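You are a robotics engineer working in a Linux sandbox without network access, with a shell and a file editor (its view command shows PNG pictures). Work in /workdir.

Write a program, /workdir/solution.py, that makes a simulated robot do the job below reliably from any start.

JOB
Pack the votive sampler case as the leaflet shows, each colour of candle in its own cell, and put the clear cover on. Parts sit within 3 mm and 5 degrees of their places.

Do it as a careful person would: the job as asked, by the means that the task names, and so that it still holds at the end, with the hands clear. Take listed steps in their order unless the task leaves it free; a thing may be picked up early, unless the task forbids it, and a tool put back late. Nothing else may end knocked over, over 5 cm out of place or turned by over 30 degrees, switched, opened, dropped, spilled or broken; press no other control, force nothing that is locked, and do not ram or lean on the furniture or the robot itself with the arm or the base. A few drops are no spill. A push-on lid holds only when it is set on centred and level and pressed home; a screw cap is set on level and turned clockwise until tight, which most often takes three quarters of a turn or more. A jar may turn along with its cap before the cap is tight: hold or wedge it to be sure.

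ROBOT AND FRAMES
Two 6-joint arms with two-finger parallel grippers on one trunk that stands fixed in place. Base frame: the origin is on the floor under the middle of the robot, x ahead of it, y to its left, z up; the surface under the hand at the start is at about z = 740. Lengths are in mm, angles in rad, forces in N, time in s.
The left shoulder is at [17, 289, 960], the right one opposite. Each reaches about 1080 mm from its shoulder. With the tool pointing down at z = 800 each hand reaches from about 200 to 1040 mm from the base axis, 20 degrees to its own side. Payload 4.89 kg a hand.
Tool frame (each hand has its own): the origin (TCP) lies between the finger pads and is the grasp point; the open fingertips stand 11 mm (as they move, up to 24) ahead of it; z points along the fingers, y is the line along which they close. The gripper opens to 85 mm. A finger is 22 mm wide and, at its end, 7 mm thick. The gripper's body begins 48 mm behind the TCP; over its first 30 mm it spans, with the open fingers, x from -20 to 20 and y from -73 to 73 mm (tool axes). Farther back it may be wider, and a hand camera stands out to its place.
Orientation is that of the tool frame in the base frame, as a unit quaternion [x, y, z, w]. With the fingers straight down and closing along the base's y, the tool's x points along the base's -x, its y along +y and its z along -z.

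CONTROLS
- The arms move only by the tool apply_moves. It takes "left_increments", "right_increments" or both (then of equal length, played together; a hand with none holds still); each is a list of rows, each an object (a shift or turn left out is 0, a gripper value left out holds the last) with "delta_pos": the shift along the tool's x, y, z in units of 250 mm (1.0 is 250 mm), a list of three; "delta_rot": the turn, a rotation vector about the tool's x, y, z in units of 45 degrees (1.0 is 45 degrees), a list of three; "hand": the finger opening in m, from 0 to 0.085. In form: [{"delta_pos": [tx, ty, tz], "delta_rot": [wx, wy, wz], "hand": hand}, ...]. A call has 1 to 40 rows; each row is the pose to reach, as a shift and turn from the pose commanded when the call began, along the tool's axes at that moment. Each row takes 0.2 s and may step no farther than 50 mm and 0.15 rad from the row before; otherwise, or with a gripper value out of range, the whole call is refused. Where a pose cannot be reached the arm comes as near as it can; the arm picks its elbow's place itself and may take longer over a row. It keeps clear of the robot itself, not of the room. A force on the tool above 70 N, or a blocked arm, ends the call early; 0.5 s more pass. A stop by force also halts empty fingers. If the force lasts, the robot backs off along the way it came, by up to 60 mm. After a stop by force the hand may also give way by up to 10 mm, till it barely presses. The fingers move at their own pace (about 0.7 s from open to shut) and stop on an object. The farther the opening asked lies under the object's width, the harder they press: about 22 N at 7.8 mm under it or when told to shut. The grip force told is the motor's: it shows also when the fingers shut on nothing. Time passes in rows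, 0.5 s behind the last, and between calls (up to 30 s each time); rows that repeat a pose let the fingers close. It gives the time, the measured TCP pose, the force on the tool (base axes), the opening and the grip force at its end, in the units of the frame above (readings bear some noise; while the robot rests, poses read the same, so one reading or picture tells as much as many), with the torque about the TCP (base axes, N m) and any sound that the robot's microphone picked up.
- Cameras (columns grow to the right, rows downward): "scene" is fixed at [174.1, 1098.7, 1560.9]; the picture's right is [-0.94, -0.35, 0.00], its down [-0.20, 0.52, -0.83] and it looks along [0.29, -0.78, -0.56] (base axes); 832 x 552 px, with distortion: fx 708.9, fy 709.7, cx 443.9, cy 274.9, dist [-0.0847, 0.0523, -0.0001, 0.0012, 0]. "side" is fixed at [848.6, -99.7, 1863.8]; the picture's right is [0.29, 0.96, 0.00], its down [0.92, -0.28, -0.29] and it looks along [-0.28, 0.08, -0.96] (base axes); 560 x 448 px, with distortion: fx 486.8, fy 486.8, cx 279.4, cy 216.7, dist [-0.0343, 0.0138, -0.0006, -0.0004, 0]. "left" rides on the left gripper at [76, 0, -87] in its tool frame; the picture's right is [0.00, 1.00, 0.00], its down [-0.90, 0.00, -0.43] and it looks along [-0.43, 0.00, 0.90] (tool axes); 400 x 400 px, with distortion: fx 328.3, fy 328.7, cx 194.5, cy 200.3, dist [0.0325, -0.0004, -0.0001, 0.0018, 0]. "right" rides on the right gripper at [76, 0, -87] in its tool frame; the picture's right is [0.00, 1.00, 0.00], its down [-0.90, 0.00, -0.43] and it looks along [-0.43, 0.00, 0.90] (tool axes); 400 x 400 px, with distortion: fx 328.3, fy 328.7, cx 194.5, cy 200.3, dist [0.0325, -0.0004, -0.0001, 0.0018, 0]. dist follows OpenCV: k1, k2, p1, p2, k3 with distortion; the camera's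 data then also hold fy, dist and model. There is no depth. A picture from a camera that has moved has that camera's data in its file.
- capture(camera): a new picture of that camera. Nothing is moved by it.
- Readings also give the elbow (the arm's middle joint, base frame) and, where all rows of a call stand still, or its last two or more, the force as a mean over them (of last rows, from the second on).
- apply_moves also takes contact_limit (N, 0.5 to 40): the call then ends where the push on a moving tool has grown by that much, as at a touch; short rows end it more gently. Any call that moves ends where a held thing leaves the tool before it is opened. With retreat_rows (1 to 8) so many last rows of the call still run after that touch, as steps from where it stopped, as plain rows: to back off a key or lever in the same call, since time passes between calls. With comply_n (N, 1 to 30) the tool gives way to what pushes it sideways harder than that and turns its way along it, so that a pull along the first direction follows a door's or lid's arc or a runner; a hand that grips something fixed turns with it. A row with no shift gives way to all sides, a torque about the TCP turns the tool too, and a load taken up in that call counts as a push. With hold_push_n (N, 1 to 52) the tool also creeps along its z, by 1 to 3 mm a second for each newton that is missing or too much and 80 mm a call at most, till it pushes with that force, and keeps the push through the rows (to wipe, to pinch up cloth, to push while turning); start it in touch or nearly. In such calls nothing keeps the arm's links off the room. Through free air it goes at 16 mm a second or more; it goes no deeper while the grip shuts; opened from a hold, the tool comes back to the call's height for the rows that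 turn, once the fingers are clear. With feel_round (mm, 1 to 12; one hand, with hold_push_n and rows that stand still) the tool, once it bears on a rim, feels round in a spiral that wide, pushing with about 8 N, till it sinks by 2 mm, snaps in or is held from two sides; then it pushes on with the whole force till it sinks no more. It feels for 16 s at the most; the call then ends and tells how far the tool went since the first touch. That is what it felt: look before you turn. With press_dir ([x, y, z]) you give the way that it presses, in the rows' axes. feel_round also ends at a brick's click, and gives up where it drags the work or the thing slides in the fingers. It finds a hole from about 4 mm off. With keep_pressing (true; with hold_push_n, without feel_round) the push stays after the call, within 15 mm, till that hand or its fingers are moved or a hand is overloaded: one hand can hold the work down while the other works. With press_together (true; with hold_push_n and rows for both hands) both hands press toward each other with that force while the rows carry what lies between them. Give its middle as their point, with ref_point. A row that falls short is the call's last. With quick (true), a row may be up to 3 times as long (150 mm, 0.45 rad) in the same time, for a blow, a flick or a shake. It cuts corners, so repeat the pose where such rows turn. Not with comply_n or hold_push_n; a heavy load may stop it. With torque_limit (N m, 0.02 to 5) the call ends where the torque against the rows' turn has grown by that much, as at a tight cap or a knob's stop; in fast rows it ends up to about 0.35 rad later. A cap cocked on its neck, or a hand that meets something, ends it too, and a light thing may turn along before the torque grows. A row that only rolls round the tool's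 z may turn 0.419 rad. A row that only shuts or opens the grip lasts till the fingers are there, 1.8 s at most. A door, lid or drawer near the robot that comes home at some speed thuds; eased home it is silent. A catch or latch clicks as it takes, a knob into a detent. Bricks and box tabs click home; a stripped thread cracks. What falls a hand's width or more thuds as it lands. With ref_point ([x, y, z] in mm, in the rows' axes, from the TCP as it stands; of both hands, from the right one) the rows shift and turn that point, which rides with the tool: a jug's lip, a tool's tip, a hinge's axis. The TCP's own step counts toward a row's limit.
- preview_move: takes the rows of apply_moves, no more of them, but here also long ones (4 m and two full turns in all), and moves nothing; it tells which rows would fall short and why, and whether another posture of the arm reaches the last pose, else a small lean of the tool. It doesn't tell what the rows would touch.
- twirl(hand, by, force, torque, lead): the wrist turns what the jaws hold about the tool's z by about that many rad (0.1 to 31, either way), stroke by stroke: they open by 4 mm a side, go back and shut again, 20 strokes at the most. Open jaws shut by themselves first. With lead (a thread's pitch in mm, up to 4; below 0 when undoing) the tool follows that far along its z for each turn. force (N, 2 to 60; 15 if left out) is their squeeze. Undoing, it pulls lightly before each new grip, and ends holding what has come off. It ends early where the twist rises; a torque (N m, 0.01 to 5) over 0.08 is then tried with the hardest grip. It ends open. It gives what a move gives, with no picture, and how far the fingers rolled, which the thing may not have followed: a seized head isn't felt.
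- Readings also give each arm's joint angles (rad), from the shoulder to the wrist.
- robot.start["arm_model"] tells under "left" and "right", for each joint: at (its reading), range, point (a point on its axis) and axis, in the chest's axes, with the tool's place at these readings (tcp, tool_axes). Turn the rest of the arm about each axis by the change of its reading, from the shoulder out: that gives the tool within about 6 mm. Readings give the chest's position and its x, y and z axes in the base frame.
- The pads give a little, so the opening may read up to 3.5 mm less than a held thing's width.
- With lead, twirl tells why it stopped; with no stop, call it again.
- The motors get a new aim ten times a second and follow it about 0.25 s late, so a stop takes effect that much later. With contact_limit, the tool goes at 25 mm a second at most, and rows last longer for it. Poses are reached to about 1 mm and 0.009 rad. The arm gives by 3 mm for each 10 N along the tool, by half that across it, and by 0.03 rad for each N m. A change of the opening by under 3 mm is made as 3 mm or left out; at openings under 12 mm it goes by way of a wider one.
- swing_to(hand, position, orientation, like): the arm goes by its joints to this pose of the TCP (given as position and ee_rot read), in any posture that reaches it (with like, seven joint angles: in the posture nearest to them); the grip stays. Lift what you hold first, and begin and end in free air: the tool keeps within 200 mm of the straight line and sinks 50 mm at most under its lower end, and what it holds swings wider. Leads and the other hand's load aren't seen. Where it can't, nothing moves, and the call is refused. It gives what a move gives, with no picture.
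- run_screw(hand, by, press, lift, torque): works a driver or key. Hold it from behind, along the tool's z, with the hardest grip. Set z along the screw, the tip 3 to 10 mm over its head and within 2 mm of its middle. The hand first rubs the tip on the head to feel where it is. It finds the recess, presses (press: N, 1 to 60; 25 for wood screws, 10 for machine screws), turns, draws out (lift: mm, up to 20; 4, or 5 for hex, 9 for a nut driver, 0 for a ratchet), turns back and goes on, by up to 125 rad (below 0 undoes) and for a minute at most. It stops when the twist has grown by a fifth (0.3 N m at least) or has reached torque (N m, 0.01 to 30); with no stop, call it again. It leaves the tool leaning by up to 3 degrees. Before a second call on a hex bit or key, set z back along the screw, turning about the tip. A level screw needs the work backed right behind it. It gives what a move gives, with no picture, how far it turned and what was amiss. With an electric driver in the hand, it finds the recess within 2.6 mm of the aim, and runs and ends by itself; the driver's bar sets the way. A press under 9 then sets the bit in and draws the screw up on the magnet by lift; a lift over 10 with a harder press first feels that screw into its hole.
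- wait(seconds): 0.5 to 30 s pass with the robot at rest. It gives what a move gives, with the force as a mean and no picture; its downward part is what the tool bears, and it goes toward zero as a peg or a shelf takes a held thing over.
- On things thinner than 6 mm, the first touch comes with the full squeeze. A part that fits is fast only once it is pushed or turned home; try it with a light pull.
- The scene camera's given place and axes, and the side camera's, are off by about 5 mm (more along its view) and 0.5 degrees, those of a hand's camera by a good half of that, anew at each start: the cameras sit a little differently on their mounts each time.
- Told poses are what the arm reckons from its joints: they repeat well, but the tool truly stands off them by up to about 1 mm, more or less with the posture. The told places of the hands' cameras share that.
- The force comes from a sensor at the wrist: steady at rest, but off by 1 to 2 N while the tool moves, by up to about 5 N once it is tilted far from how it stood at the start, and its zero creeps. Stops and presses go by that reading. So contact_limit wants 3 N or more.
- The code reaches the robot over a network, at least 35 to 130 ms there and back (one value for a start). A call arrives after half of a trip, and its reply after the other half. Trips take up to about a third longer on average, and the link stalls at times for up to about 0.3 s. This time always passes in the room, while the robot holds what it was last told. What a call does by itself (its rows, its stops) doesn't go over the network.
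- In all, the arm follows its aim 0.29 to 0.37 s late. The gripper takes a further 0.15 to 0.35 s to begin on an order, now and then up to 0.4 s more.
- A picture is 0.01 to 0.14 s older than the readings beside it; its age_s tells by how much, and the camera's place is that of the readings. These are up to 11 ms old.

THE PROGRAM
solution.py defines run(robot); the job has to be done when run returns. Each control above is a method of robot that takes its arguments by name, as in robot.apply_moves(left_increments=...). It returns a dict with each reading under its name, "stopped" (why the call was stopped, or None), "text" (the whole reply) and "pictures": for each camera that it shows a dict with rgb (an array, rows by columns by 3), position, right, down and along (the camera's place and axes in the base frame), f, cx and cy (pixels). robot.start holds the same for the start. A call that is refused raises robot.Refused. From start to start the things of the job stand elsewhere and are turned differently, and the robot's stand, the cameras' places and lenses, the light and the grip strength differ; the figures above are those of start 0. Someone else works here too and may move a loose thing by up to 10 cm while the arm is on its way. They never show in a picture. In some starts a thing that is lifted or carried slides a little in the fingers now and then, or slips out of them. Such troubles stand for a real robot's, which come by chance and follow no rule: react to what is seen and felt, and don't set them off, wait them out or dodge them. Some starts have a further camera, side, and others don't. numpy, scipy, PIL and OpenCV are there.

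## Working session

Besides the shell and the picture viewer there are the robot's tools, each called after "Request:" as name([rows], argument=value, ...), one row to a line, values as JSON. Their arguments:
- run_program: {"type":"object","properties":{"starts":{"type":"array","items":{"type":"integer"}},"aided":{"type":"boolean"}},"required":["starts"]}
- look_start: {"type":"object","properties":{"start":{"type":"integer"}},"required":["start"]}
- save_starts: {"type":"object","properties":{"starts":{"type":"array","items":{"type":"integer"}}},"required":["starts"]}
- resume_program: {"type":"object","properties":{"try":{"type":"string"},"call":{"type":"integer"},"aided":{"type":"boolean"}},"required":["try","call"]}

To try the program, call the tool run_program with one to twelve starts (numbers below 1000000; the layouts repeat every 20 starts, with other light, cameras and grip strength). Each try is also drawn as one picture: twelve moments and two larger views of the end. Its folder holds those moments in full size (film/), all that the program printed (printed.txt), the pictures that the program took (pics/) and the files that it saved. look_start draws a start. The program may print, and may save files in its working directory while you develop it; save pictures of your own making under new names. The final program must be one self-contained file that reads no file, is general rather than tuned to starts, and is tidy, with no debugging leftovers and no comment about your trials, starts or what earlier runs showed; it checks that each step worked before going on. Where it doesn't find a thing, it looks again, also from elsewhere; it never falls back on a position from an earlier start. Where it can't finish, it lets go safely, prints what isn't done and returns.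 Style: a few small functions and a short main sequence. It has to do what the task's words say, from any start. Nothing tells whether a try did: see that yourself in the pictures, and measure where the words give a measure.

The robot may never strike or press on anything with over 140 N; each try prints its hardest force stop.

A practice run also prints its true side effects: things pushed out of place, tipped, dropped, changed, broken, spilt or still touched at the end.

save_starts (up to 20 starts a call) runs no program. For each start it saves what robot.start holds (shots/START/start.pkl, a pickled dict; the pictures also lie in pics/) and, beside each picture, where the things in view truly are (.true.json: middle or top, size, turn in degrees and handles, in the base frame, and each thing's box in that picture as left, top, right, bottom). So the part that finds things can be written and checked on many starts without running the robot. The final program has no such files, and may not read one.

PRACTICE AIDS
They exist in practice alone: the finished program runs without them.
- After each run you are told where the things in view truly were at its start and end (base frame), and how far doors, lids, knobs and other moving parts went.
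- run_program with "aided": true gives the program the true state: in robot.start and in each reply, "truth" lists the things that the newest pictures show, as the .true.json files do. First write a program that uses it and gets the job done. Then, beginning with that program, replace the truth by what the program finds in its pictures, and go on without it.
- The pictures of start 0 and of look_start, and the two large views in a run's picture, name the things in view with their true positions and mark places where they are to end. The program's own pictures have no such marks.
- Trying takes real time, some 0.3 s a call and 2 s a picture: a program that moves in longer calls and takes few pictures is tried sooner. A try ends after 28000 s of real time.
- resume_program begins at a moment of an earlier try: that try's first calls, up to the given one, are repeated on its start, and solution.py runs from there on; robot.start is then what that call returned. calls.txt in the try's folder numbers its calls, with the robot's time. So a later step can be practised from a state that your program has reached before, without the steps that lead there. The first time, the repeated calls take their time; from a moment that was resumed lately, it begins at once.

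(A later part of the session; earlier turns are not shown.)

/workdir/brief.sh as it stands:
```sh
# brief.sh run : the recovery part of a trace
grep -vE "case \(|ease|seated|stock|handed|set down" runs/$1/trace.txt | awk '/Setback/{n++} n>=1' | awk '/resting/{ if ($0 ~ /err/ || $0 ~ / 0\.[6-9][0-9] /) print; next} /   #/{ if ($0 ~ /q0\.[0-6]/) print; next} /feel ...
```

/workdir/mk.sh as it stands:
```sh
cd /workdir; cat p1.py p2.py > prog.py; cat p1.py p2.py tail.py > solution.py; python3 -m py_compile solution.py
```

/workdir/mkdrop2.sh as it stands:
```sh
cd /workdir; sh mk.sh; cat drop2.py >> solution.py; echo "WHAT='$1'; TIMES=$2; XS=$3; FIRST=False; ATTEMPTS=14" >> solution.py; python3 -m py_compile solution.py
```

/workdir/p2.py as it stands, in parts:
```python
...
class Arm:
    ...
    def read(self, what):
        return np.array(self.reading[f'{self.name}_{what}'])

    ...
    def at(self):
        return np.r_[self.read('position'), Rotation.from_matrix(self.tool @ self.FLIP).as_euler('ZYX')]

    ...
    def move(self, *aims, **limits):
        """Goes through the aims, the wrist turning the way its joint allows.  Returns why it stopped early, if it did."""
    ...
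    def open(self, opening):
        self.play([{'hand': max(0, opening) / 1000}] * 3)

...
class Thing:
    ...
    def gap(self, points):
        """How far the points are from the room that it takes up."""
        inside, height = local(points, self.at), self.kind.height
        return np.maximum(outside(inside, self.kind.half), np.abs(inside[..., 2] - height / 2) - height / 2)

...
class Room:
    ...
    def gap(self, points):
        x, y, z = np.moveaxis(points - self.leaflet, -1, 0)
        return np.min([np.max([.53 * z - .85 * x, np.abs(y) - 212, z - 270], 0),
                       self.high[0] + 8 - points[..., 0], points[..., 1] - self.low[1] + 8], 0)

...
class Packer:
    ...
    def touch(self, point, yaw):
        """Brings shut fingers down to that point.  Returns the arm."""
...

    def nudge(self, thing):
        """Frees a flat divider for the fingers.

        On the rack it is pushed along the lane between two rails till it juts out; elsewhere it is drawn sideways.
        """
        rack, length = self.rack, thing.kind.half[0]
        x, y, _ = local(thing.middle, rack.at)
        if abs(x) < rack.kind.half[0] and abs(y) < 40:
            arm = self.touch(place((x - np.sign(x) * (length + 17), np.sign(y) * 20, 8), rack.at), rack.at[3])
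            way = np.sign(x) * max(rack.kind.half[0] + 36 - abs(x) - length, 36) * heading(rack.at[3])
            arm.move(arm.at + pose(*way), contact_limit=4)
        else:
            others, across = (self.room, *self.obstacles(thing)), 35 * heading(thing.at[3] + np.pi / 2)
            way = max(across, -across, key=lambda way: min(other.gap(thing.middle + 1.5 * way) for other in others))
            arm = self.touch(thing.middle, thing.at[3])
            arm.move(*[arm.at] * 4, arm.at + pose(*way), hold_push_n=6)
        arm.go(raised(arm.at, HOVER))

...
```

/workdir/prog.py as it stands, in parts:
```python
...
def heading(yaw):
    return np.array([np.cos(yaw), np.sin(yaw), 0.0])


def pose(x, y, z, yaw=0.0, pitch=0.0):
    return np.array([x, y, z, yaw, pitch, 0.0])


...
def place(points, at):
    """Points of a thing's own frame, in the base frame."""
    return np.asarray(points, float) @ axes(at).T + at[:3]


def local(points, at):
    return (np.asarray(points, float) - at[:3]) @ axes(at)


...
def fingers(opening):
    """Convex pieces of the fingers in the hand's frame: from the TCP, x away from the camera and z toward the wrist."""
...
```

Request:
run_program(starts=[44,45,49,54], aided=true)

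```text
start 44: the program ran to its end; ended at 2017 s after 1139 calls; force stops 0; side effects: none; picture: runs/029_start44/film.png
truly, at the start (base frame, mm): sampler case middle [551.0, 10.0, 757.0], turned -90.0 degrees; long divider middle [759.0, 320.0, 760.0], turned -90.0 degrees; short divider middle [719.0, 386.0, 760.0], turned -90.0 degrees; short divider middle [719.0, 254.0, 760.0], turned -90.0 degrees; short divider middle [679.0, 320.0, 760.0], turned -90.0 degrees; votive glass middle [414.0, 270.0, 760.0], turned 116.0 degrees; votive candle middle [760.0, -311.0, 767.0], turned 0.0 degrees; votive glass middle [686.0, 503.0, 760.0], turned 111.0 degrees; votive candle middle [600.0, -495.0, 767.0], turned -106.0 degrees; votive glass middle [558.0, 337.0, 760.0], turned -78.0 degrees; votive candle middle [543.0, -220.0, 767.0], turned 87.0 degrees; votive glass middle [410.0, 484.0, 760.0], turned 79.0 degrees; votive candle middle [562.0, -343.0, 767.0], turned -83.0 degrees; votive glass middle [399.0, 13.0, 760.0], turned 61.0 degrees; votive candle middle [711.0, -374.0, 767.0], turned -100.0 degrees; votive glass middle [833.0, 288.0, 760.0], turned 23.0 degrees
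truly, at the end (base frame, mm): sampler case middle [551.0, 9.0, 757.0], turned -90.0 degrees; long divider middle [551.0, 9.0, 759.0], turned -90.0 degrees; short divider middle [552.0, -50.0, 759.0], turned 180.0 degrees; short divider middle [551.0, 68.0, 759.0], turned -180.0 degrees; short divider middle [551.0, 9.0, 759.0], turned 180.0 degrees; votive glass middle [414.0, 270.0, 760.0], turned 116.0 degrees; votive candle middle [760.0, -311.0, 767.0], turned 0.0 degrees; votive glass middle [686.0, 503.0, 760.0], turned 111.0 degrees; votive candle middle [600.0, -495.0, 767.0], turned -106.0 degrees; votive glass middle [558.0, 337.0, 760.0], turned -78.0 degrees; votive candle middle [543.0, -220.0, 767.0], turned 87.0 degrees; votive glass middle [410.0, 484.0, 760.0], turned 79.0 degrees; votive candle middle [562.0, -343.0, 767.0], turned -83.0 degrees; votive glass middle [399.0, 13.0, 760.0], turned 61.0 degrees; votive candle middle [711.0, -374.0, 767.0], turned -100.0 degrees; votive glass middle [833.0, 288.0, 760.0], turned 23.0 degrees
Setback: practice drop of the short divider
Setback: the short divider had to be freed
Setback: practice drop of the short divider
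Setback: the short divider had to be freed
Setback: practice drop of the short divider
Setback: the fingers missed the short divider
Setback: practice drop of the short divider
Setback: the short divider had to be freed
Setback: practice drop of the short divider
Setback: the short divider had to be freed
Setback: the short divider had to be freed
The case is packed and covered.

start 45: the program ran to its end; ended at 2288 s after 1315 calls; force stops 0; side effects: none; picture: runs/029_start45/film.png
truly, at the start (base frame, mm): sampler case middle [551.0, 10.0, 757.0], turned -90.0 degrees; long divider middle [771.0, 362.0, 760.0], turned -96.0 degrees; short divider middle [739.0, 432.0, 760.0], turned -96.0 degrees; short divider middle [725.0, 301.0, 760.0], turned -96.0 degrees; short divider middle [692.0, 371.0, 760.0], turned -96.0 degrees; votive glass middle [479.0, 342.0, 760.0], turned -131.0 degrees; votive candle middle [571.0, -533.0, 767.0], turned 46.0 degrees; votive glass middle [581.0, 312.0, 760.0], turned -154.0 degrees; votive candle middle [632.0, -189.0, 767.0], turned 130.0 degrees; votive glass middle [582.0, 410.0, 760.0], turned 151.0 degrees; votive candle middle [567.0, -432.0, 767.0], turned -64.0 degrees; votive glass middle [458.0, 182.0, 760.0], turned -90.0 degrees; votive candle middle [723.0, -186.0, 767.0], turned 128.0 degrees; votive glass middle [608.0, 203.0, 760.0], turned 116.0 degrees; votive candle middle [428.0, 9.0, 767.0], turned -147.0 degrees; votive glass middle [738.0, 191.0, 760.0], turned -72.0 degrees
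truly, at the end (base frame, mm): sampler case middle [551.0, 10.0, 757.0], turned -90.0 degrees; long divider middle [551.0, 9.0, 759.0], turned 90.0 degrees; short divider middle [659.0, 244.0, 746.0], turned 85.0 degrees; short divider middle [551.0, 69.0, 759.0], turned -180.0 degrees; short divider middle [550.0, 9.0, 759.0], turned -180.0 degrees; votive glass middle [479.0, 342.0, 760.0], turned -131.0 degrees; votive candle middle [571.0, -533.0, 767.0], turned 46.0 degrees; votive glass middle [581.0, 312.0, 760.0], turned -154.0 degrees; votive candle middle [632.0, -189.0, 767.0], turned 130.0 degrees; votive glass middle [582.0, 410.0, 760.0], turned 151.0 degrees; votive candle middle [567.0, -432.0, 767.0], turned -64.0 degrees; votive glass middle [458.0, 182.0, 760.0], turned -90.0 degrees; votive candle middle [723.0, -186.0, 767.0], turned 128.0 degrees; votive glass middle [608.0, 203.0, 760.0], turned 116.0 degrees; votive candle middle [428.0, 9.0, 767.0], turned -147.0 degrees; votive glass middle [738.0, 191.0, 760.0], turned -72.0 degrees
Setback: practice drop of the short divider
Setback: practice drop of the short divider
Setback: practice drop of the short divider
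Setback: practice drop of the short divider
Setback: the short divider had to be freed
Setback: the short divider is not where it was
Setback: the short divider had to be freed
Setback: the short divider had to be freed
Setback: the short divider had to be freed
Setback: the short divider had to be freed
Setback: the short divider had to be freed
Setback: the short divider had to be freed
Setback: the short divider had to be freed
Setback: the short divider had to be freed
Setback: the short divider had to be freed
Setback: the short divider had to be freed
Not packed: short divider, glass, glass, glass, glass, glass, glass, glass, red, orange, yellow, green

start 49: the program ran to its end; ended at 1751 s after 1001 calls; force stops 0; side effects: none; picture: runs/029_start49/film.png
truly, at the start (base frame, mm): sampler case middle [594.0, 46.0, 757.0], turned -167.0 degrees; long divider middle [873.0, 278.0, 760.0], turned -92.0 degrees; short divider middle [835.0, 345.0, 760.0], turned -92.0 degrees; short divider middle [831.0, 213.0, 760.0], turned -92.0 degrees; short divider middle [793.0, 280.0, 760.0], turned -92.0 degrees; votive glass middle [615.0, 180.0, 760.0], turned -3.0 degrees; votive candle middle [658.0, -408.0, 767.0], turned 171.0 degrees; votive glass middle [959.0, 216.0, 760.0], turned 28.0 degrees; votive candle middle [489.0, -261.0, 767.0], turned -175.0 degrees; votive glass middle [825.0, 480.0, 760.0], turned 130.0 degrees; votive candle middle [874.0, -366.0, 767.0], turned 115.0 degrees; votive glass middle [527.0, 227.0, 760.0], turned 27.0 degrees; votive candle middle [774.0, -467.0, 767.0], turned 139.0 degrees; votive glass middle [687.0, 363.0, 760.0], turned -67.0 degrees; votive candle middle [818.0, -197.0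, 767.0], turned -84.0 degrees; votive glass middle [554.0, 349.0, 760.0], turned -71.0 degrees
truly, at the end (base frame, mm): sampler case middle [595.0, 45.0, 757.0], turned -167.0 degrees; long divider middle [595.0, 45.0, 759.0], turned 13.0 degrees; short divider middle [538.0, 32.0, 759.0], turned -77.0 degrees; short divider middle [595.0, 46.0, 759.0], turned -77.0 degrees; short divider middle [653.0, 59.0, 759.0], turned 103.0 degrees; votive glass middle [615.0, 180.0, 760.0], turned -3.0 degrees; votive candle middle [658.0, -408.0, 767.0], turned 171.0 degrees; votive glass middle [959.0, 216.0, 760.0], turned 28.0 degrees; votive candle middle [489.0, -261.0, 767.0], turned -175.0 degrees; votive glass middle [825.0, 480.0, 760.0], turned 130.0 degrees; votive candle middle [874.0, -366.0, 767.0], turned 115.0 degrees; votive glass middle [527.0, 227.0, 760.0], turned 27.0 degrees; votive candle middle [774.0, -467.0, 767.0], turned 139.0 degrees; votive glass middle [593.0, 356.0, 760.0], turned -43.0 degrees; votive candle middle [818.0, -197.0, 767.0], turned -84.0 degrees; votive glass middle [533.0, 346.0, 760.0], turned -70.0 degrees
Setback: practice drop of the short divider
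Setback: the short divider had to be freed
Setback: practice drop of the short divider
Setback: the short divider had to be freed
Setback: practice drop of the short divider
Setback: the short divider had to be freed
Setback: practice drop of the short divider
Setback: practice drop of the short divider
Setback: the short divider had to be freed
The case is packed and covered.

start 54: the program ran to its end; ended at 1354 s after 771 calls; force stops 0; side effects: none; picture: runs/029_start54/film.png
truly, at the start (base frame, mm): sampler case middle [550.0, -9.0, 757.0], turned -3.0 degrees; long divider middle [898.0, 308.0, 760.0], turned -87.0 degrees; short divider middle [855.0, 372.0, 760.0], turned -87.0 degrees; short divider middle [861.0, 240.0, 760.0], turned -87.0 degrees; short divider middle [818.0, 305.0, 760.0], turned -87.0 degrees; votive glass middle [691.0, 128.0, 760.0], turned -146.0 degrees; votive candle middle [731.0, -250.0, 767.0], turned -100.0 degrees; votive glass middle [574.0, 401.0, 760.0], turned 82.0 degrees; votive candle middle [748.0, -164.0, 767.0], turned 149.0 degrees; votive glass middle [608.0, 301.0, 760.0], turned -11.0 degrees; votive candle middle [838.0, -168.0, 767.0], turned 169.0 degrees; votive glass middle [582.0, 229.0, 760.0], turned -9.0 degrees; votive candle middle [631.0, -380.0, 767.0], turned -13.0 degrees; votive glass middle [744.0, 352.0, 760.0], turned -125.0 degrees; votive candle middle [487.0, -285.0, 767.0], turned -168.0 degrees; votive glass middle [987.0, 209.0, 760.0], turned -105.0 degrees
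truly, at the end (base frame, mm): sampler case middle [550.0, -9.0, 757.0], turned -3.0 degrees; long divider middle [550.0, -9.0, 759.0], turned -3.0 degrees; short divider middle [609.0, -12.0, 759.0], turned -93.0 degrees; short divider middle [492.0, -5.0, 759.0], turned -93.0 degrees; short divider middle [550.0, -9.0, 759.0], turned 87.0 degrees; votive glass middle [691.0, 128.0, 760.0], turned -146.0 degrees; votive candle middle [731.0, -250.0, 767.0], turned -100.0 degrees; votive glass middle [574.0, 401.0, 760.0], turned 82.0 degrees; votive candle middle [748.0, -164.0, 767.0], turned 149.0 degrees; votive glass middle [608.0, 301.0, 760.0], turned -11.0 degrees; votive candle middle [838.0, -168.0, 767.0], turned 169.0 degrees; votive glass middle [582.0, 229.0, 760.0], turned -9.0 degrees; votive candle middle [631.0, -380.0, 767.0], turned -13.0 degrees; votive glass middle [744.0, 352.0, 760.0], turned -125.0 degrees; votive candle middle [487.0, -285.0, 767.0], turned -168.0 degrees; votive glass middle [987.0, 209.0, 760.0], turned -105.0 degrees
Setback: practice drop of the short divider
Setback: practice drop of the short divider
Setback: the short divider is not where it was
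Setback: practice drop of the short divider
Setback: practice drop of the short divider
The case is packed and covered.
```

```bash
cd /workdir && for s in 44 45 49 54; do echo "== $s"; sh brief.sh 029_start$s | grep -v "thud\|picked  left (5[0-9][0-9]\.. -1" ; done; tail -5 o1.txt
```

```text
== 44
 410 c242  practice drop of the 
 493 c291    #48 (721.6 376.1 758.2 | 90.0 0.0 112.0) 0.80  err [-0.7 -0.7 -0.1] tilt 113
 509 c298 pushed  [ 57.6 -13.5  12.9] 0 <  feel -0.3  F[ 0.>
 595 c350    #63 (752.6 398.5 747.4 | -89.8 0.7 71.3) 0.54  err [-20.1  -4.6  -0.1] tilt 109
 607 c357    #66 (726.1 418.2 756.4 | 90.0 0.1 108.7) 0.79  err [-0.8 -0.5 -0.1] tilt 109
 627 c370 picked  left (740.1 465.8 839.6 | 89.7 -0.1 0.1) 27.4 <  feel -7.4  F[ 0.>
 705 c404  practice drop of the 
 808 c464    #88 (733.0 372.3 748.3 | 87.2 0.2 69.6) 0.79  err [-0.2 -0.2  0.1] tilt 68
 821 c469 pushed  [ 52.3 -24.9  13.1] -3 <  feel 0.0  F[-0.3>
 914 c524    #106 (730.6 419.0 751.8 | 88.9 6.2 94.5) 0.80  err [-0.3 -0.6  0.7] tilt 90
 931 c535 picked  left (745.7 465.4 839.3 | 88.9 0.0 0.0) 28.1 <  feel -6.3  F[-0.>
1007 c568  practice drop of the 
1095 c622    #125 (728.0 254.8 741.5 | 91.2 0.0 90.0) 0.48  err [ 18.3   5.8 -10.5] tilt 72
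1110 c631    #128 (753.7 236.1 747.8 | -88.8 0.4 71.9) 0.78  err [-0.  -0.4  0.1] tilt 72
1128 c641  the fingers missed the  <  feel -3.2 touch >
1228 c701    #148 (749.7 237.3 746.0 | 89.5 0.0 0.0) 0.96  err [-0.3 -1.   0. ] tilt 0
1247 c712 picked  left (748.9 215.7 857.9 | -90.4 0.0 0.2) 2.7 <  feel 0.3  F[-1.3>
1258 c716  practice drop of the 
1356 c775    #168 (707.9 248.2 755.1 | 59.5 -0.1 89.1) 0.79  err [-0.9 -0.4  0.3] tilt 90
1371 c781 pushed  [-79.3  -0.4  15.3] -28 <  feel 0.1  F[-1.7>
1473 c842    #186 (697.8 227.0 751.9 | 48.9 -8.1 76.2) 0.79  err [-0.4  0.   0.2] tilt 80
1488 c852 picked  left (738.5 253.0 852.8 | 49.1 0.5 -0.2) 28.5 <  feel -6.4 touch >
1560 c883  practice drop of the 
1662 c944    #208 (744.9 297.3 748.9 | 96.1 2.7 64.4) 0.78  err [ 0.  -0.4  1. ] tilt 71
1678 c949 pushed  [-14.7 -28.4  15. ] 8 <  feel 0.7  F[-1.3>
1776 c1007    #226 (737.5 213.5 751.3 | 91.8 -5.8 93.8) 0.79  err [-0.6 -0.9  0.4] tilt 90
1791 c1013 pushed  [-99.4 -24.7  10.4] 3 <   feel 0.1  F[-0.>
1887 c1069    #244 (737.7 205.3 749.4 | 91.1 0.3 95.1) 0.77  err [-0.1 -0.8  1.2] tilt 90
1906 c1080 picked  left (750.8 177.1 839.0 | -88.4 -0.0 0.2) 28.1 <   feel -6.8  F[-1>
2017 c1139 PRINT The case is packed and covered.
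2017 c1139 END cpu 158
== 45
 418 c244  practice drop of the 
 517 c304    #51 (693.1 474.3 749.3 | -91.0 -1.5 102.5) 0.77  err [-0.6  0.5  0.2] tilt 103
 535 c317 picked  left (681.7 521.2 839.0 | 89.0 -0.2 0.1) 28.1 <  feel -4.2 touch >
 611 c349  practice drop of the 
 709 c407    #73 (708.4 484.3 746.0 | 89.2 0.0 0.0) 0.96  err [0.3 0.6 0. ] tilt 0
 725 c418 picked  left (709.2 506.0 858.2 | 88.9 0.5 -0.3) 2.9 <  feel 0.0  F[-0.1>
 734 c423  practice drop of the 
 830 c482    #93 (767.7 271.0 750.6 | 132.8 -7.8 90.1) 0.79  err [0.1 1.1 0.6] tilt 87
 847 c492 picked  left (810.0 246.8 838.9 | -47.4 0.1 -0.0) 28.1 <  feel -6.4 touch >
 919 c524  practice drop of the 
1018 c585    #115 (691.0 302.6 747.7 | 80.7 -0.2 67.9) 0.80  err [0.1 1.3 0.9] tilt 71
1032 c590 pushed  [-68.6  21.4  12.9] -4 <  feel 0.5  F[-0.1>
1127 c648    #133 (689.0 271.1 748.7 | 84.4 -0.1 73.4) 0.78  err [-0.4  0.5  0.7] tilt 71
1136 c652    #134  (689.1 271.8 748.7 | 84.2 -0.1 73.4) q0.58 d[ 0.6  0.  -0.  -0.3  0. ] err [-0.3 -0.6  0.7] tilt 71
1136 c652  the  is not where it was
1237 c714    #152 (689.0 271.2 748.1 | 84.4 0.0 72.9) 0.80  err [-0.4  0.6  0.2] tilt 71
1253 c721 pushed  [-100.    19.5   12.2] -0 <  feel 0.0  F[0.  >
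1355 c782    #170 (682.0 240.8 748.4 | 84.6 -5.7 93.6) 0.77  err [0.5 0.3 0.5] tilt 90
1371 c789 pushed  [-130.5   22.9    7.5] 0 <  feel 1.1  F[-0.1>
1472 c850    #188 (649.8 244.4 740.9 | 84.5 0.1 64.4) 0.77  err [-0.   0.7 -0.1] tilt 68
1487 c856 pushed  [-130.1   57.1    6.9] -0 <  feel 1.4  F[-0.7>
1587 c916    #206 (647.0 244.7 741.6 | 85.0 0.2 68.5) 0.78  err [0.1 1.2 0.7] tilt 71
1603 c923 pushed  [-130.    59.4    6.7] 0 <  feel 1.3 touch F>
1700 c981    #224 (646.6 244.6 741.7 | 85.1 0.1 69.8) 0.78  err [-0.1  1.4  0.6] tilt 71
1715 c987 pushed  [-130.2   59.9    6.6] 0 <  feel 1.7 touch F>
1812 c1045    #242 (646.2 244.7 741.7 | 85.5 0.3 69.7) 0.79  err [-0.6  0.5  0.6] tilt 72
1828 c1052 pushed  [-129.9   60.5    6.6] 1 <   feel 1.4  F[-0.>
1928 c1112    #260 (646.0 244.6 741.0 | 85.6 0.0 71.7) 0.78  err [-0.7  0.5 -0.7] tilt 72
1943 c1118 pushed  [-130.1   60.3    5.3] 1 <   feel 2.6 touch >
2039 c1176    #278 (645.8 244.7 741.9 | 85.6 0.2 70.2) 0.78  err [-0.7  0.8  0.7] tilt 73
2054 c1182 pushed  [-129.9   60.9    6.7] 1 <   feel 1.2  F[-0.>
2151 c1240    #296 (645.4 244.5 741.8 | 85.5 0.2 72.3) 0.78  err [-0.6  0.   0.1] tilt 73
2166 c1246 pushed  [-130.1   61.2    6.1] 1 <   feel 1.6  F[-1.>
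2265 c1305    #314 (645.5 244.7 741.4 | 85.5 -0.1 71.6) 0.78  err [-0.4  0.  -0.2] tilt 73
2280 c1311 pushed  [-130.1   61.1    5.8] 1 <   feel 2.0 touch >
2288 c1315 PRINT Not packed: , glass, glass, glass, glass, glass, glass, glass, red, orange, yellow, green, blue, purple, white, jar, cover
2288 c1315 END cpu 210
== 49
 386 c231  practice drop of the 
 486 c294    #51 (841.2 269.3 746.1 | 88.4 -0.1 62.3) 0.71  err [-0.2  0.4  0.6] tilt 71
 501 c303    #54 (840.7 269.3 747.4 | 88.4 0.0 68.4) 0.72  err [-0.2  0.2  0.6] tilt 71
 517 c308 pushed  [ -8.5 -21.1  12.6] 0 <  feel -0.4  F[ 0.>
 615 c369    #72 (838.1 177.9 751.9 | 89.4 -6.1 93.8) 0.78  err [-0.1 -0.1  1. ] tilt 90
 634 c380 picked  left (851.9 149.9 845.0 | -90.6 0.1 -0.2) 28.0 <  feel -2.8 touch >
 704 c412  practice drop of the 
 800 c471    #94 (881.9 359.1 749.4 | 91.6 -1.2 104.9) 0.79  err [ 0.6 -0.2 -0.2] tilt 103
 815 c477 pushed  [ 83.8 -63.2   5.8] 5 <  feel 2.3  F[-0.9>
 908 c534    #112 (860.7 358.0 741.5 | 92.6 0.0 90.0) 0.93  err [ 0.8 -0.4  0.5] tilt 90
 923 c545 picked  left (873.1 405.5 838.9 | 92.8 0.2 0.1) 28.0 <  feel -3.5 touch >
 996 c576  practice drop of the 
1089 c633    #134 (691.9 307.9 747.4 | -84.5 0.1 69.7) 0.79  err [0.5 0.4 0.3] tilt 70
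1106 c638 pushed  [43.8 23.7 12.3] 3 <  feel 0.2  F[ 0. >
1200 c697    #152 (691.0 362.7 750.2 | -86.9 -5.9 87.9) 0.77  err [-0.  -0.1  0.7] tilt 90
1217 c709 picked  left (674.2 408.2 838.5 | 93.4 -0.2 -0.0) 28.0 <  feel -6.6  F[-0.>
1296 c744  practice drop of the 
1390 c801    #174 (733.4 221.8 746.0 | 89.7 0.0 0.0) 0.96  err [-0.  -0.4  0. ] tilt 0
1407 c810 picked  left (732.8 200.2 858.4 | -90.6 -0.2 0.4) 2.9 <  feel -0.1  F[-0.>
1418 c814  practice drop of the 
1513 c872    #194 (688.3 263.3 749.9 | -94.9 -2.5 71.0) 0.79  err [0.6 0.2 0.5] tilt 71
1532 c877 pushed  [ 2.1 29.1 14.5] -7 <  feel 0.0  F[ 0. >
1627 c935    #212 (691.4 362.3 750.1 | -87.2 -5.9 87.6) 0.77  err [-0.2 -0.5  0.7] tilt 90
1643 c946 picked  left (675.4 408.4 838.1 | 93.3 -0.1 0.1) 28.0 <  feel -6.9  F[-0.>
1751 c1001 PRINT The case is packed and covered.
1751 c1001 END cpu 128
== 54
 423 c250  practice drop of the 
 521 c309    #51 (838.6 261.3 757.2 | 80.8 -0.0 91.7) 0.77  err [-0.2  0.5  1.8] tilt 90
 535 c319 picked  left (861.9 305.9 851.3 | 80.8 -0.4 -0.0) 28.1 <  feel -4.6 touch >
 612 c353  practice drop of the 
 714 c415    #73 (889.1 224.1 752.8 | -87.4 6.2 74.4) 0.80  err [-0.1  0.3  1.6] tilt 75
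 736 c428 picked  left (873.7 269.9 852.3 | -87.7 0.1 -0.1) 28.1 <  feel -6.4  F[0.4>
 786 c451    #76  (522.0 -121.8 740.0 | -0.0 0.0 0.0) q0.41 d[-10.2   2.7   0.    0.1   0. ] err [-15.  -11.8  13. ] tilt 90
 786 c451  the  is not where it was
 890 c514    #94 (536.6 -124.0 741.5 | 179.8 0.0 90.0) 0.82  err [-0.1  0.4  0.5] tilt 90
 906 c524 picked  right (492.5 -109.4 838.7 | 0.1 0.3 -0.2) 28.1 <  feel -3.3 touch >
 937 c538  practice drop of the 
1038 c599    #114 (881.8 378.2 751.0 | 20.1 9.9 74.2) 0.77  err [-0.5  0.9  1.8] tilt 79
1056 c610 picked  left (931.2 381.0 838.3 | 19.8 -0.0 0.2) 28.1 <  feel -5.1 touch >
1131 c644  practice drop of the 
1230 c703    #136 (866.9 372.3 756.2 | -78.7 -0.0 86.8) 0.78  err [0.3 1.  2. ] tilt 90
1246 c712 picked  left (843.4 415.2 847.6 | -79.1 -0.4 -0.1) 28.1 <  feel -7.5  F[-0.>
1354 c771 PRINT The case is packed and covered.
1354 c771 END cpu 74
```

```bash
cd /workdir && python3 - <<'E'
s=open('p2.py').read()
old=s[s.index("    def nudge(self"):s.index("            arm.move(arm.at + pose(*way), contact_limit=4)")]
new='''    def nudge(self, thing):
        """Frees a flat divider for the fingers.

        If it rests on the rack, it is pushed along beside the rails till it juts out; else it is drawn sideways.
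        """
        rack, length = self.rack, thing.kind.half[0]
        x, y, z = local(thing.middle, rack.at)
        if z > 2 and rack.gap(thing.middle) < 40:
            lane, level = (20, 8) if abs(y) < 45 else (63, 2)
            arm = self.touch(place((x - np.sign(x) * (length + 17), np.sign(y) * lane, level), rack.at), rack.at[3])
            way = np.sign(x) * max(rack.kind.half[0] + 36 - abs(x) - length, 36) * heading(rack.at[3])
'''
s=s.replace(old,new)
open('p2.py','w').write(s)
E
cat o1.txt | tail -5; cat t_inv2.py | head -40; ps aux | grep t_inv2 | head -2; cat mkdrop.sh; cat drop.py
```

```text
from dev3 import *
import time,sys
for s in map(int,sys.argv[1:]):
    vs=svs(s); P=Packer(Fake); P.room=Room(vs); names=[n for n,_ in STEPS]; t0=time.time()
    _sight=prog.sight; _spot=prog.spot; o=''
    for name in ('case','rack', 'cover', *COLOURS, 'glass', 'jar', *RACK_SLOTS):
        rec=[]; sc=[]
        def f(views,nm,guess,*a):
            r=_sight(views,nm,guess,*a)
            if nm==name: rec.append([r[1],r[1]])
            else: rec[-1][0]-=r[1]
            return r
        def g(*a):
            r=_spot(*a); sc[:]=[x[0] for x in r]; return r
        prog.sight=f; prog.spot=g
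        cnt=['case','rack',*names].count(name)
        new=P.find(vs,name,cnt,P.things)
        prog.sight=_sight; prog.spot=_spot
        tot=sorted([(t+(sc[i] if sc else 0),q) for i,(t,q) in enumerate(rec)],reverse=True)+[(0,0)]
        if name not in COLOURS[:6]: o+=' %s %.2f/%.2f'%(name[:3],min(q for _,q in tot[:cnt]),tot[cnt-1][0]-tot[cnt][0])
        P.things+=new
    P.case=P.things[0]
    for name in names:
        thing=min((t for t in P.things if t.name == name), key=lambda t: P.case.gap(t.at[:3]))
        c=P.plan(P.arms,thing.grasps(),thing)
        if not c: o+=' %s NONE%s'%(name,thing.at[:2].round())
        elif abs(c[1][4])>.1:
            arm=c[0]; arm.reading={arm.name+'_position':c[1][:3],arm.name+'_ee_rot':Rotation.from_matrix(axes(c[1])@Arm.FLIP).as_quat()}
            arm.load,arm.hold=thing,relative(absolute(pose(0,0,0,relative(c[1],thing.at)[3]),thing.at),c[1])*(1,0,1,0,1,0); old=thing.at
            try: P.free_place(arm); o+=' %s(%s l%.2f %s->%s)'%(name,c[0].name[0],c[1][4],old[:2].round(),thing.at[:2])
            except Setback: o+=' NOROOM'
            arm.load=None
        P.things.remove(thing)
    print(s,o.replace('0.','.'),flush=True)
agent     8666  0.0  0.0   4320  2692 ?        S    14:21   0:00 grep t_inv2
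cd /workdir; sh mk.sh; cat drop.py >> solution.py; echo "DROP=$1; KEEP=$2" >> solution.py; python3 -m py_compile solution.py

# ======== recovery practice: lets chosen parts fall once
import random
def practice(robot, names):
    global run
    rng = random.Random(float(robot.start['left_position'][0]) + float(robot.start['pictures']['left']['rgb'].mean()))
    todo = set(names)
    _pack, _pick = Packer.pack, Packer.pick
    seen = set()
    def pack(self, name, seat):
        if name in KEEP and name not in seen:
            down = [t for t in self.things if t.name == name and t.lying]
            if down: self.things = [t for t in self.things if t.name != name or t.lying or t.packed]
            _pack(self, name, seat); seen.add(name)
    def pick(self, thing):
        arm = _pick(self, thing)
        if thing.name in todo and tilt(arm.hold) < .1:
            todo.remove(thing.name)
            if thing.round:
                arm.go(pose(*(arm.at[:2] + 40 * heading(arm.azimuth(arm.at))[:2]), 825, arm.azimuth(arm.at), rng.uniform(-1.15, -1.0)))
            elif thing.name == 'cover':
                arm.go(arm.at + pose(*(self.case.at - arm.at)[:2] * rng.uniform(.25, .5), 0, rng.uniform(-.3, .3)))
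            else:
                arm.go(absolute(pose(rng.uniform(-8, 8), rng.uniform(-12, 12), rng.uniform(-30, 0), rng.uniform(-.1, .1), rng.uniform(-.2, .2)), arm.at))
            arm.open(thing.width + 25); arm.load = None; arm.go(raised(arm.at, 60), pose(*arm.at[:2], 950, arm.at[3]))
            raise Setback('practice drop of the ' + thing.name)
        return arm
    Packer.pack, Packer.pick = pack, pick
_run2 = run
def run(robot):
    practice(robot, DROP); _run2(robot)
```

```bash
cd /workdir && sh mk.sh && OMP_NUM_THREADS=1 timeout 560 python3 -u t_inv2.py 0 1 2 3 4 5 6 7 8 9 > o1.txt 2>&1 & cd /workdir; sleep 2; OMP_NUM_THREADS=1 timeout 560 python3 -u t_inv2.py 10 11 12 13 14 15 16 17 18 19 > o2.txt 2>&1; wait; cat o1.txt o2.txt | grep -c . ; cat o1.txt o2.txt | grep -E "NONE|NOROOM|Error" ; cat o1.txt o2.txt | sed -E 's/ (cas|rac|cov|whi|gla|jar|lon|sho) [0-9./]+//g' | cut -c1-200 | awk 'NF>1'; sh mkdrop2.sh "long divider" 4 "(-40,0,40)"
```

```text
20
0  glass(l l-.25 [968. 236.]->[652. 236.])
1  jar(r l-.25 [ 838. -456.]->[ 70. -34.])
2  yellow(r l-.25 [ 68. -449.]->[ 628. -34.])
3  purple(r l-.25 [ 507. -492.]->[ 532. -364.])
4  orange(r l-.25 [ 601. -496.]->[ 628. -388.])
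5  red(r l-.45 [ 571. -534.]->[ 532. -364.])
6  blue(r l-.25 [ 759. -439.]->[ 652. -34.]) jar(r l-.45 [ 775. -507.]->[ 676. -364.])
7  white(r l-.25 [ 698. -44.]->[ 628. -34.])
9  glass(l l-.25 [96. 216.]->[70. 212.]) green(r l-.25 [ 775. -467.]->[ 676. -34.])
10  green(r l-.45 [ 534. -577.]->[ 532. -388.])
11  red(r l-.25 [ 533. -603.]->[ 532. -412.])
13  white(r l-.25 [ 656. -598.]->[ 604. -412.])
14  glass(l l-.25 [99. 209.]->[724. 212.]) white(r l-.45 [ 715. -534.]->[ 628. -364.])
15  white(r l-.25 [ 518. -456.]->[ 532. -34.])
16  glass(l l-.25 [982. 283.]->[652. 26.])
17  glass(l l-.25 [967. 25.]->[676. 236.]) white(r l-.25 [ 675. -448.]->[ 604. -34.])
18  red(r l-.25 [ 812. -489.]->[ 652. -364.]) white(r l-.45 [ 705. -503.]->[ 628. -364.])
19  glass(l l-.45 [106.  232.]->[748. 236.]) jar(r l-.25 [ 699. -443.]->[ 628. -34.])
```

Request:
run_program(starts=[41,46,52], aided=true)

```text
start 41: the program ran to its end; ended at 1529 s after 950 calls; force stops 0; side effects: none; picture: runs/030_start41/film.png
truly, at the start (base frame, mm): sampler case middle [468.0, 1.0, 757.0], turned -8.0 degrees; long divider middle [809.0, 320.0, 760.0], turned -90.0 degrees; short divider middle [769.0, 386.0, 760.0], turned -90.0 degrees; short divider middle [769.0, 254.0, 760.0], turned -90.0 degrees; short divider middle [729.0, 320.0, 760.0], turned -90.0 degrees; votive glass middle [639.0, 423.0, 760.0], turned -155.0 degrees; votive candle middle [643.0, -228.0, 767.0], turned -120.0 degrees; votive glass middle [655.0, 160.0, 760.0], turned 61.0 degrees; votive candle middle [509.0, -142.0, 767.0], turned -143.0 degrees; votive glass middle [628.0, 253.0, 760.0], turned 180.0 degrees; votive candle middle [572.0, -190.0, 767.0], turned 86.0 degrees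; votive glass middle [395.0, 350.0, 760.0], turned 149.0 degrees; votive candle middle [692.0, -373.0, 767.0], turned 164.0 degrees; votive glass middle [881.0, 226.0, 760.0], turned 45.0 degrees; votive candle middle [355.0, -163.0, 767.0], turned 161.0 degrees; votive glass middle [550.0, 258.0, 760.0], turned 130.0 degrees
truly, at the end (base frame, mm): sampler case middle [468.0, 1.0, 757.0], turned -8.0 degrees; long divider middle [791.0, 320.0, 752.0], turned 89.0 degrees; short divider middle [769.0, 386.0, 760.0], turned -90.0 degrees; short divider middle [768.0, 254.0, 760.0], turned -90.0 degrees; short divider middle [728.0, 320.0, 760.0], turned -90.0 degrees; votive glass middle [639.0, 423.0, 760.0], turned -155.0 degrees; votive candle middle [643.0, -228.0, 767.0], turned -120.0 degrees; votive glass middle [655.0, 160.0, 760.0], turned 61.0 degrees; votive candle middle [509.0, -142.0, 767.0], turned -143.0 degrees; votive glass middle [628.0, 253.0, 760.0], turned 180.0 degrees; votive candle middle [572.0, -190.0, 767.0], turned 86.0 degrees; votive glass middle [395.0, 350.0, 760.0], turned 149.0 degrees; votive candle middle [692.0, -373.0, 767.0], turned 164.0 degrees; votive glass middle [881.0, 226.0, 760.0], turned 45.0 degrees; votive candle middle [355.0, -163.0, 767.0], turned 161.0 degrees; votive glass middle [550.0, 258.0, 760.0], turned 130.0 degrees
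Setback: practice drop of the long divider
Setback: the long divider is not to be seen
Setback: the long divider is not to be seen
Setback: the long divider is not to be seen
Setback: the long divider is not to be seen
Setback: the long divider is not to be seen
Setback: the short divider is not to be seen
Setback: the long divider is not to be seen
Setback: the long divider is not to be seen
Setback: the short divider is not to be seen
Setback: the long divider is not to be seen
Setback: the long divider is not to be seen
Setback: the long divider is not to be seen
Setback: the short divider is not to be seen
Not packed: long divider, short divider, short divider, short divider, glass, glass, glass, glass, gla

start 46: the program ran to its end; ended at 1492 s after 913 calls; force stops 0; side effects: none; picture: runs/030_start46/film.png
truly, at the start (base frame, mm): sampler case middle [707.0, 1.0, 757.0], turned -90.0 degrees; long divider middle [865.0, 285.0, 760.0], turned -86.0 degrees; short divider middle [820.0, 348.0, 760.0], turned -86.0 degrees; short divider middle [829.0, 216.0, 760.0], turned -86.0 degrees; short divider middle [785.0, 279.0, 760.0], turned -86.0 degrees; votive glass middle [537.0, 204.0, 760.0], turned 62.0 degrees; votive candle middle [520.0, -142.0, 767.0], turned -101.0 degrees; votive glass middle [679.0, 189.0, 760.0], turned 80.0 degrees; votive candle middle [846.0, -195.0, 767.0], turned 101.0 degrees; votive glass middle [610.0, 370.0, 760.0], turned -90.0 degrees; votive candle middle [603.0, -83.0, 767.0], turned -85.0 degrees; votive glass middle [899.0, 468.0, 760.0], turned -173.0 degrees; votive candle middle [464.0, -309.0, 767.0], turned 100.0 degrees; votive glass middle [679.0, 380.0, 760.0], turned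 174.0 degrees; votive candle middle [759.0, -439.0, 767.0], turned -63.0 degrees; votive glass middle [497.0, 32.0, 760.0], turned 112.0 degrees
truly, at the end (base frame, mm): sampler case middle [707.0, 1.0, 757.0], turned -90.0 degrees; long divider middle [839.0, 338.0, 752.0], turned 94.0 degrees; short divider middle [820.0, 348.0, 760.0], turned -86.0 degrees; short divider middle [830.0, 216.0, 760.0], turned -86.0 degrees; short divider middle [785.0, 279.0, 760.0], turned -86.0 degrees; votive glass middle [537.0, 204.0, 760.0], turned 62.0 degrees; votive candle middle [520.0, -142.0, 767.0], turned -101.0 degrees; votive glass middle [679.0, 189.0, 760.0], turned 80.0 degrees; votive candle middle [846.0, -195.0, 767.0], turned 101.0 degrees; votive glass middle [610.0, 370.0, 760.0], turned -90.0 degrees; votive candle middle [603.0, -83.0, 767.0], turned -85.0 degrees; votive glass middle [899.0, 468.0, 760.0], turned -173.0 degrees; votive candle middle [464.0, -309.0, 767.0], turned 100.0 degrees; votive glass middle [679.0, 380.0, 760.0], turned 174.0 degrees; votive candle middle [759.0, -439.0, 767.0], turned -63.0 degrees; votive glass middle [497.0, 32.0, 760.0], turned 112.0 degrees
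Setback: practice drop of the long divider
Setback: the short divider is not to be seen
Setback: the short divider is not to be seen
Setback: the short divider is not to be seen
Setback: the long divider is not where it was
Setback: the long divider is not where it was
Setback: the short divider is not to be seen
Setback: the short divider is not to be seen
Setback: the short divider is not to be seen
Setback: the short divider is not to be seen
Setback: the long divider is not where it was
Setback: the long divider is not where it was
Setback: the short divider is not to be seen
Setback: the short divider is not to be seen
Not packed: long divider, short divider, short divider, short divider, glass, glass, glass, glass, gla

start 52: the program ran to its end; ended at 1651 s after 987 calls; force stops 0; side effects: none; picture: runs/030_start52/film.png
truly, at the start (base frame, mm): sampler case middle [428.0, -15.0, 757.0], turned 151.0 degrees; long divider middle [765.0, 288.0, 760.0], turned -90.0 degrees; short divider middle [726.0, 354.0, 760.0], turned -90.0 degrees; short divider middle [725.0, 222.0, 760.0], turned -90.0 degrees; short divider middle [685.0, 288.0, 760.0], turned -90.0 degrees; votive glass middle [399.0, 308.0, 760.0], turned 17.0 degrees; votive candle middle [539.0, -225.0, 767.0], turned -37.0 degrees; votive glass middle [593.0, 213.0, 760.0], turned 163.0 degrees; votive candle middle [576.0, -387.0, 767.0], turned -94.0 degrees; votive glass middle [577.0, 296.0, 760.0], turned -104.0 degrees; votive candle middle [622.0, -312.0, 767.0], turned 46.0 degrees; votive glass middle [506.0, 393.0, 760.0], turned 160.0 degrees; votive candle middle [462.0, -200.0, 767.0], turned 130.0 degrees; votive glass middle [437.0, 215.0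, 760.0], turned 176.0 degrees; votive candle middle [659.0, -228.0, 767.0], turned 158.0 degrees; votive glass middle [877.0, 365.0, 760.0], turned -164.0 degrees
truly, at the end (base frame, mm): sampler case middle [428.0, -15.0, 757.0], turned 151.0 degrees; long divider middle [703.0, 228.0, 755.0], turned -90.0 degrees; short divider middle [726.0, 354.0, 760.0], turned -90.0 degrees; short divider middle [724.0, 222.0, 760.0], turned -90.0 degrees; short divider middle [685.0, 288.0, 760.0], turned -90.0 degrees; votive glass middle [399.0, 308.0, 760.0], turned 17.0 degrees; votive candle middle [539.0, -225.0, 767.0], turned -37.0 degrees; votive glass middle [593.0, 213.0, 760.0], turned 163.0 degrees; votive candle middle [576.0, -387.0, 767.0], turned -94.0 degrees; votive glass middle [577.0, 296.0, 760.0], turned -104.0 degrees; votive candle middle [622.0, -312.0, 767.0], turned 46.0 degrees; votive glass middle [506.0, 393.0, 760.0], turned 160.0 degrees; votive candle middle [462.0, -200.0, 767.0], turned 130.0 degrees; votive glass middle [437.0, 215.0, 760.0], turned 176.0 degrees; votive candle middle [659.0, -228.0, 767.0], turned 158.0 degrees; votive glass middle [877.0, 365.0, 760.0], turned -164.0 degrees
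Setback: practice drop of the long divider
Setback: practice drop of the long divider
Setback: practice drop of the long divider
Setback: the short divider is not to be seen
Setback: the short divider is not to be seen
Setback: the short divider is not to be seen
Setback: the short divider is not to be seen
Setback: the short divider is not to be seen
Setback: the short divider is not to be seen
Setback: the short divider is not to be seen
Setback: the short divider is not to be seen
Setback: the short divider is not to be seen
Setback: the short divider is not to be seen
Setback: the short divider is not to be seen
Not packed: long divider, short divider, short divider, short divider, glass, glass, glass, glass, gla
```

```bash
cd /workdir && grep -l "left the tool\|slipped out" runs/0[12]*/trace.txt | while read f; do if ! grep -q "practice drop" $f; then echo -n "$f: "; awk '/picked/{n++; last=$4" "$5} /STOP.*left the tool|slipped out/{printf "[%d %s] ", n, last}' $f; echo; fi; done; for s in 41 46 52; do echo "== $s"; grep -E "resting|PRINT" runs/030_start$s/trace.txt | sed -E 's/divider//g; s/PRINT Setback://' | cut -c1-190 | head -14; done
```

```text
runs/013_start43/trace.txt: [1 long divider] 
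runs/013_start45/trace.txt: [9 glass left] 
runs/013_start49/trace.txt: [3 short divider] [7 glass left] 
runs/013_start50/trace.txt: [2 short divider] [21 cover right] 
runs/013_start51/trace.txt: [6 short divider] 
runs/024_start58/trace.txt: [2 short divider] 
runs/024_start59/trace.txt: [2 short divider] [7 glass left] [22 jar right] 
runs/024_start60/trace.txt: [2 short divider] 
runs/024_start66/trace.txt: [1 long divider] 
runs/024_start67/trace.txt: [7 glass left] 
== 41
 131 c77   practice drop of the long 
 208 c125    resting? #36 long  (810.3 319.2 746.0 | 94.0 0.0 0.0) -> (781.2 319.2 741.5 | 89.3 0.0 90.0) 0.59  err [  0.4  -4.3 -10.5] tilt 70
 220 c132    resting? #39 long  (796.0 323.0 740.0 | 89.4 0.0 0.0) -> (781.3 319.4 741.5 | 89.2 0.0 90.0) 0.55  err [  0.6  -4.4 -10.5] tilt 70
 234 c140    resting? #42 long  (796.0 317.0 740.0 | 89.4 0.0 0.0) -> (781.2 319.4 741.5 | 89.3 0.0 90.0) 0.58  err [  0.6  -4.3 -10.5] tilt 70
 234 c140  the long  is not to be seen
 319 c195    resting? #57 long  (813.0 319.7 746.0 | 96.2 0.0 0.0) -> (811.9 321.0 740.0 | 98.8 0.0 0.0) 0.25  err [  7.7 -19.5   2. ] tilt 70
 332 c202    resting? #60 long  (796.0 323.0 740.0 | 89.4 0.0 0.0) -> (780.1 319.5 745.3 | 89.3 -0.3 57.4) 0.55  err [-0.4 -1.1  0.8] tilt 70
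 346 c211    resting? #63 long  (796.0 317.0 740.0 | 89.4 0.0 0.0) -> (781.3 319.4 741.5 | 89.2 0.0 90.0) 0.59  err [  0.6  -4.3 -10.5] tilt 70
 346 c211  the long  is not to be seen
 424 c261    resting? #78 long  (812.8 319.6 746.0 | 96.2 0.0 0.0) -> (812.4 321.0 740.0 | 98.7 0.0 0.0) 0.24  err [  7.9 -19.9   2. ] tilt 70
 439 c270    resting? #81 long  (796.0 323.0 740.0 | 89.4 0.0 0.0) -> (780.0 319.4 745.7 | 89.3 -0.4 57.9) 0.57  err [-0.5 -1.1  1.1] tilt 70
 453 c278    resting? #84 long  (796.0 317.0 740.0 | 89.4 0.0 0.0) -> (780.0 319.4 745.2 | 89.3 -0.4 57.5) 0.59  err [-0.5 -1.   0.8] tilt 70
 453 c278  the long  is not to be seen
 534 c330    resting? #99 long  (813.1 320.1 746.0 | 96.2 0.0 0.0) -> (812.6 320.9 740.0 | 98.0 0.0 0.0) 0.24  err [  7.8 -20.1   2. ] tilt 70
== 46
 127 c74   practice drop of the long 
 210 c126    resting? #36 long  (871.6 283.8 746.0 | 97.4 0.0 0.0) -> (872.4 279.6 740.0 | 99.6 0.0 0.0) 0.18 
 226 c136    resting? #39 long  (841.0 341.0 740.0 | 92.8 0.0 0.0) -> (852.7 339.9 744.8 | -85.5 0.6 69.9) 0.74  err [ 0.9 -0.3 -2.4] tilt 71
 226 c136  the short  is not to be seen
 306 c186    resting? #54 long  (876.1 284.1 746.0 | 96.8 0.0 0.0) -> (879.6 288.0 746.0 | 94.4 0.0 0.0) 0.47 
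 320 c194    resting? #57 long  (841.0 341.0 740.0 | 92.8 0.0 0.0) -> (852.5 339.3 746.1 | -85.5 0.6 69.7) 0.77  err [ 0.3 -0.3 -1. ] tilt 71
 320 c194  the short  is not to be seen
 402 c247    resting? #72 long  (875.7 282.6 746.0 | 97.0 0.0 0.0) -> (879.7 286.3 746.0 | 94.4 0.0 0.0) 0.48 
 414 c254    resting? #75 long  (841.0 341.0 740.0 | 92.8 0.0 0.0) -> (852.3 339.7 746.0 | -85.5 0.3 69.1) 0.79  err [ 0.7 -0.  -1. ] tilt 71
 414 c254  the short  is not to be seen
 494 c305    resting? #90 long  (873.6 283.5 746.0 | 98.1 0.0 0.0) -> (879.6 287.5 746.0 | 94.4 0.0 0.0) 0.49 
 507 c313    resting? #93 long  (391.0 623.0 740.0 | 0.0 0.0 0.0) -> (406.5 631.0 771.1 | 0.2 -0.5 164.7) 0.25 
 521 c321    resting? #96 long  (388.0 626.0 740.0 | 0.0 0.0 0.0) -> (404.4 625.1 747.5 | 180.3 0.4 15.4) 0.26 
 532 c325  the long  is not where it was
== 52
 131 c77   practice drop of the long 
 214 c128    resting? #36 long  (767.8 288.4 746.0 | 88.9 0.0 0.0) -> (766.2 297.7 740.2 | -89.8 1.5 23.1) 0.24 
 228 c136    resting? #39 long  (697.0 236.0 740.0 | 127.2 0.0 0.0) -> (688.2 232.7 776.5 | 127.7 0.1 91.6) 0.80  err [ 0.3 -0.2  1.1] tilt 90
 328 c180  practice drop of the long 
 412 c232    resting? #58 long  (757.9 287.5 746.0 | 90.2 0.0 0.0) -> (745.6 290.7 746.0 | 90.1 0.0 0.0) 0.76  err [-23.4  -9.7   0. ] tilt 0
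 441 c248  practice drop of the long 
 528 c302    resting? #75 long  (768.3 288.9 746.0 | 88.1 0.0 0.0) -> (780.3 287.2 746.0 | 89.5 0.0 0.0) 0.43 
 541 c309    resting? #78 long  (706.0 227.0 740.0 | 89.4 0.0 0.0) -> (717.3 228.0 755.5 | -89.8 -0.1 87.7) 0.68  err [ 0.1 -0.3  1.1] tilt 90
 554 c317    resting? #81 long  (691.0 227.0 740.0 | 89.4 0.0 0.0) -> (717.0 227.8 756.1 | -89.7 -0.1 88.4) 0.60  err [-0.3 -0.2  1.4] tilt 90
 554 c317  the short  is not to be seen
 635 c367    resting? #96 long  (768.9 287.4 746.0 | 89.9 0.0 0.0) -> (782.9 291.8 740.0 | 89.5 0.0 0.0) 0.45 
 649 c375    resting? #99 long  (706.0 227.0 740.0 | 89.4 0.0 0.0) -> (717.1 228.0 755.6 | -89.8 -0.2 88.1) 0.68  err [ 0.  -0.1  1.1] tilt 90
 666 c385    resting? #102 long  (691.0 227.0 740.0 | 89.4 0.0 0.0) -> (717.0 227.9 756.2 | -89.7 -0.1 88.6) 0.60  err [-0.1 -0.1  1.6] tilt 90
 666 c385  the short  is not to be seen
```

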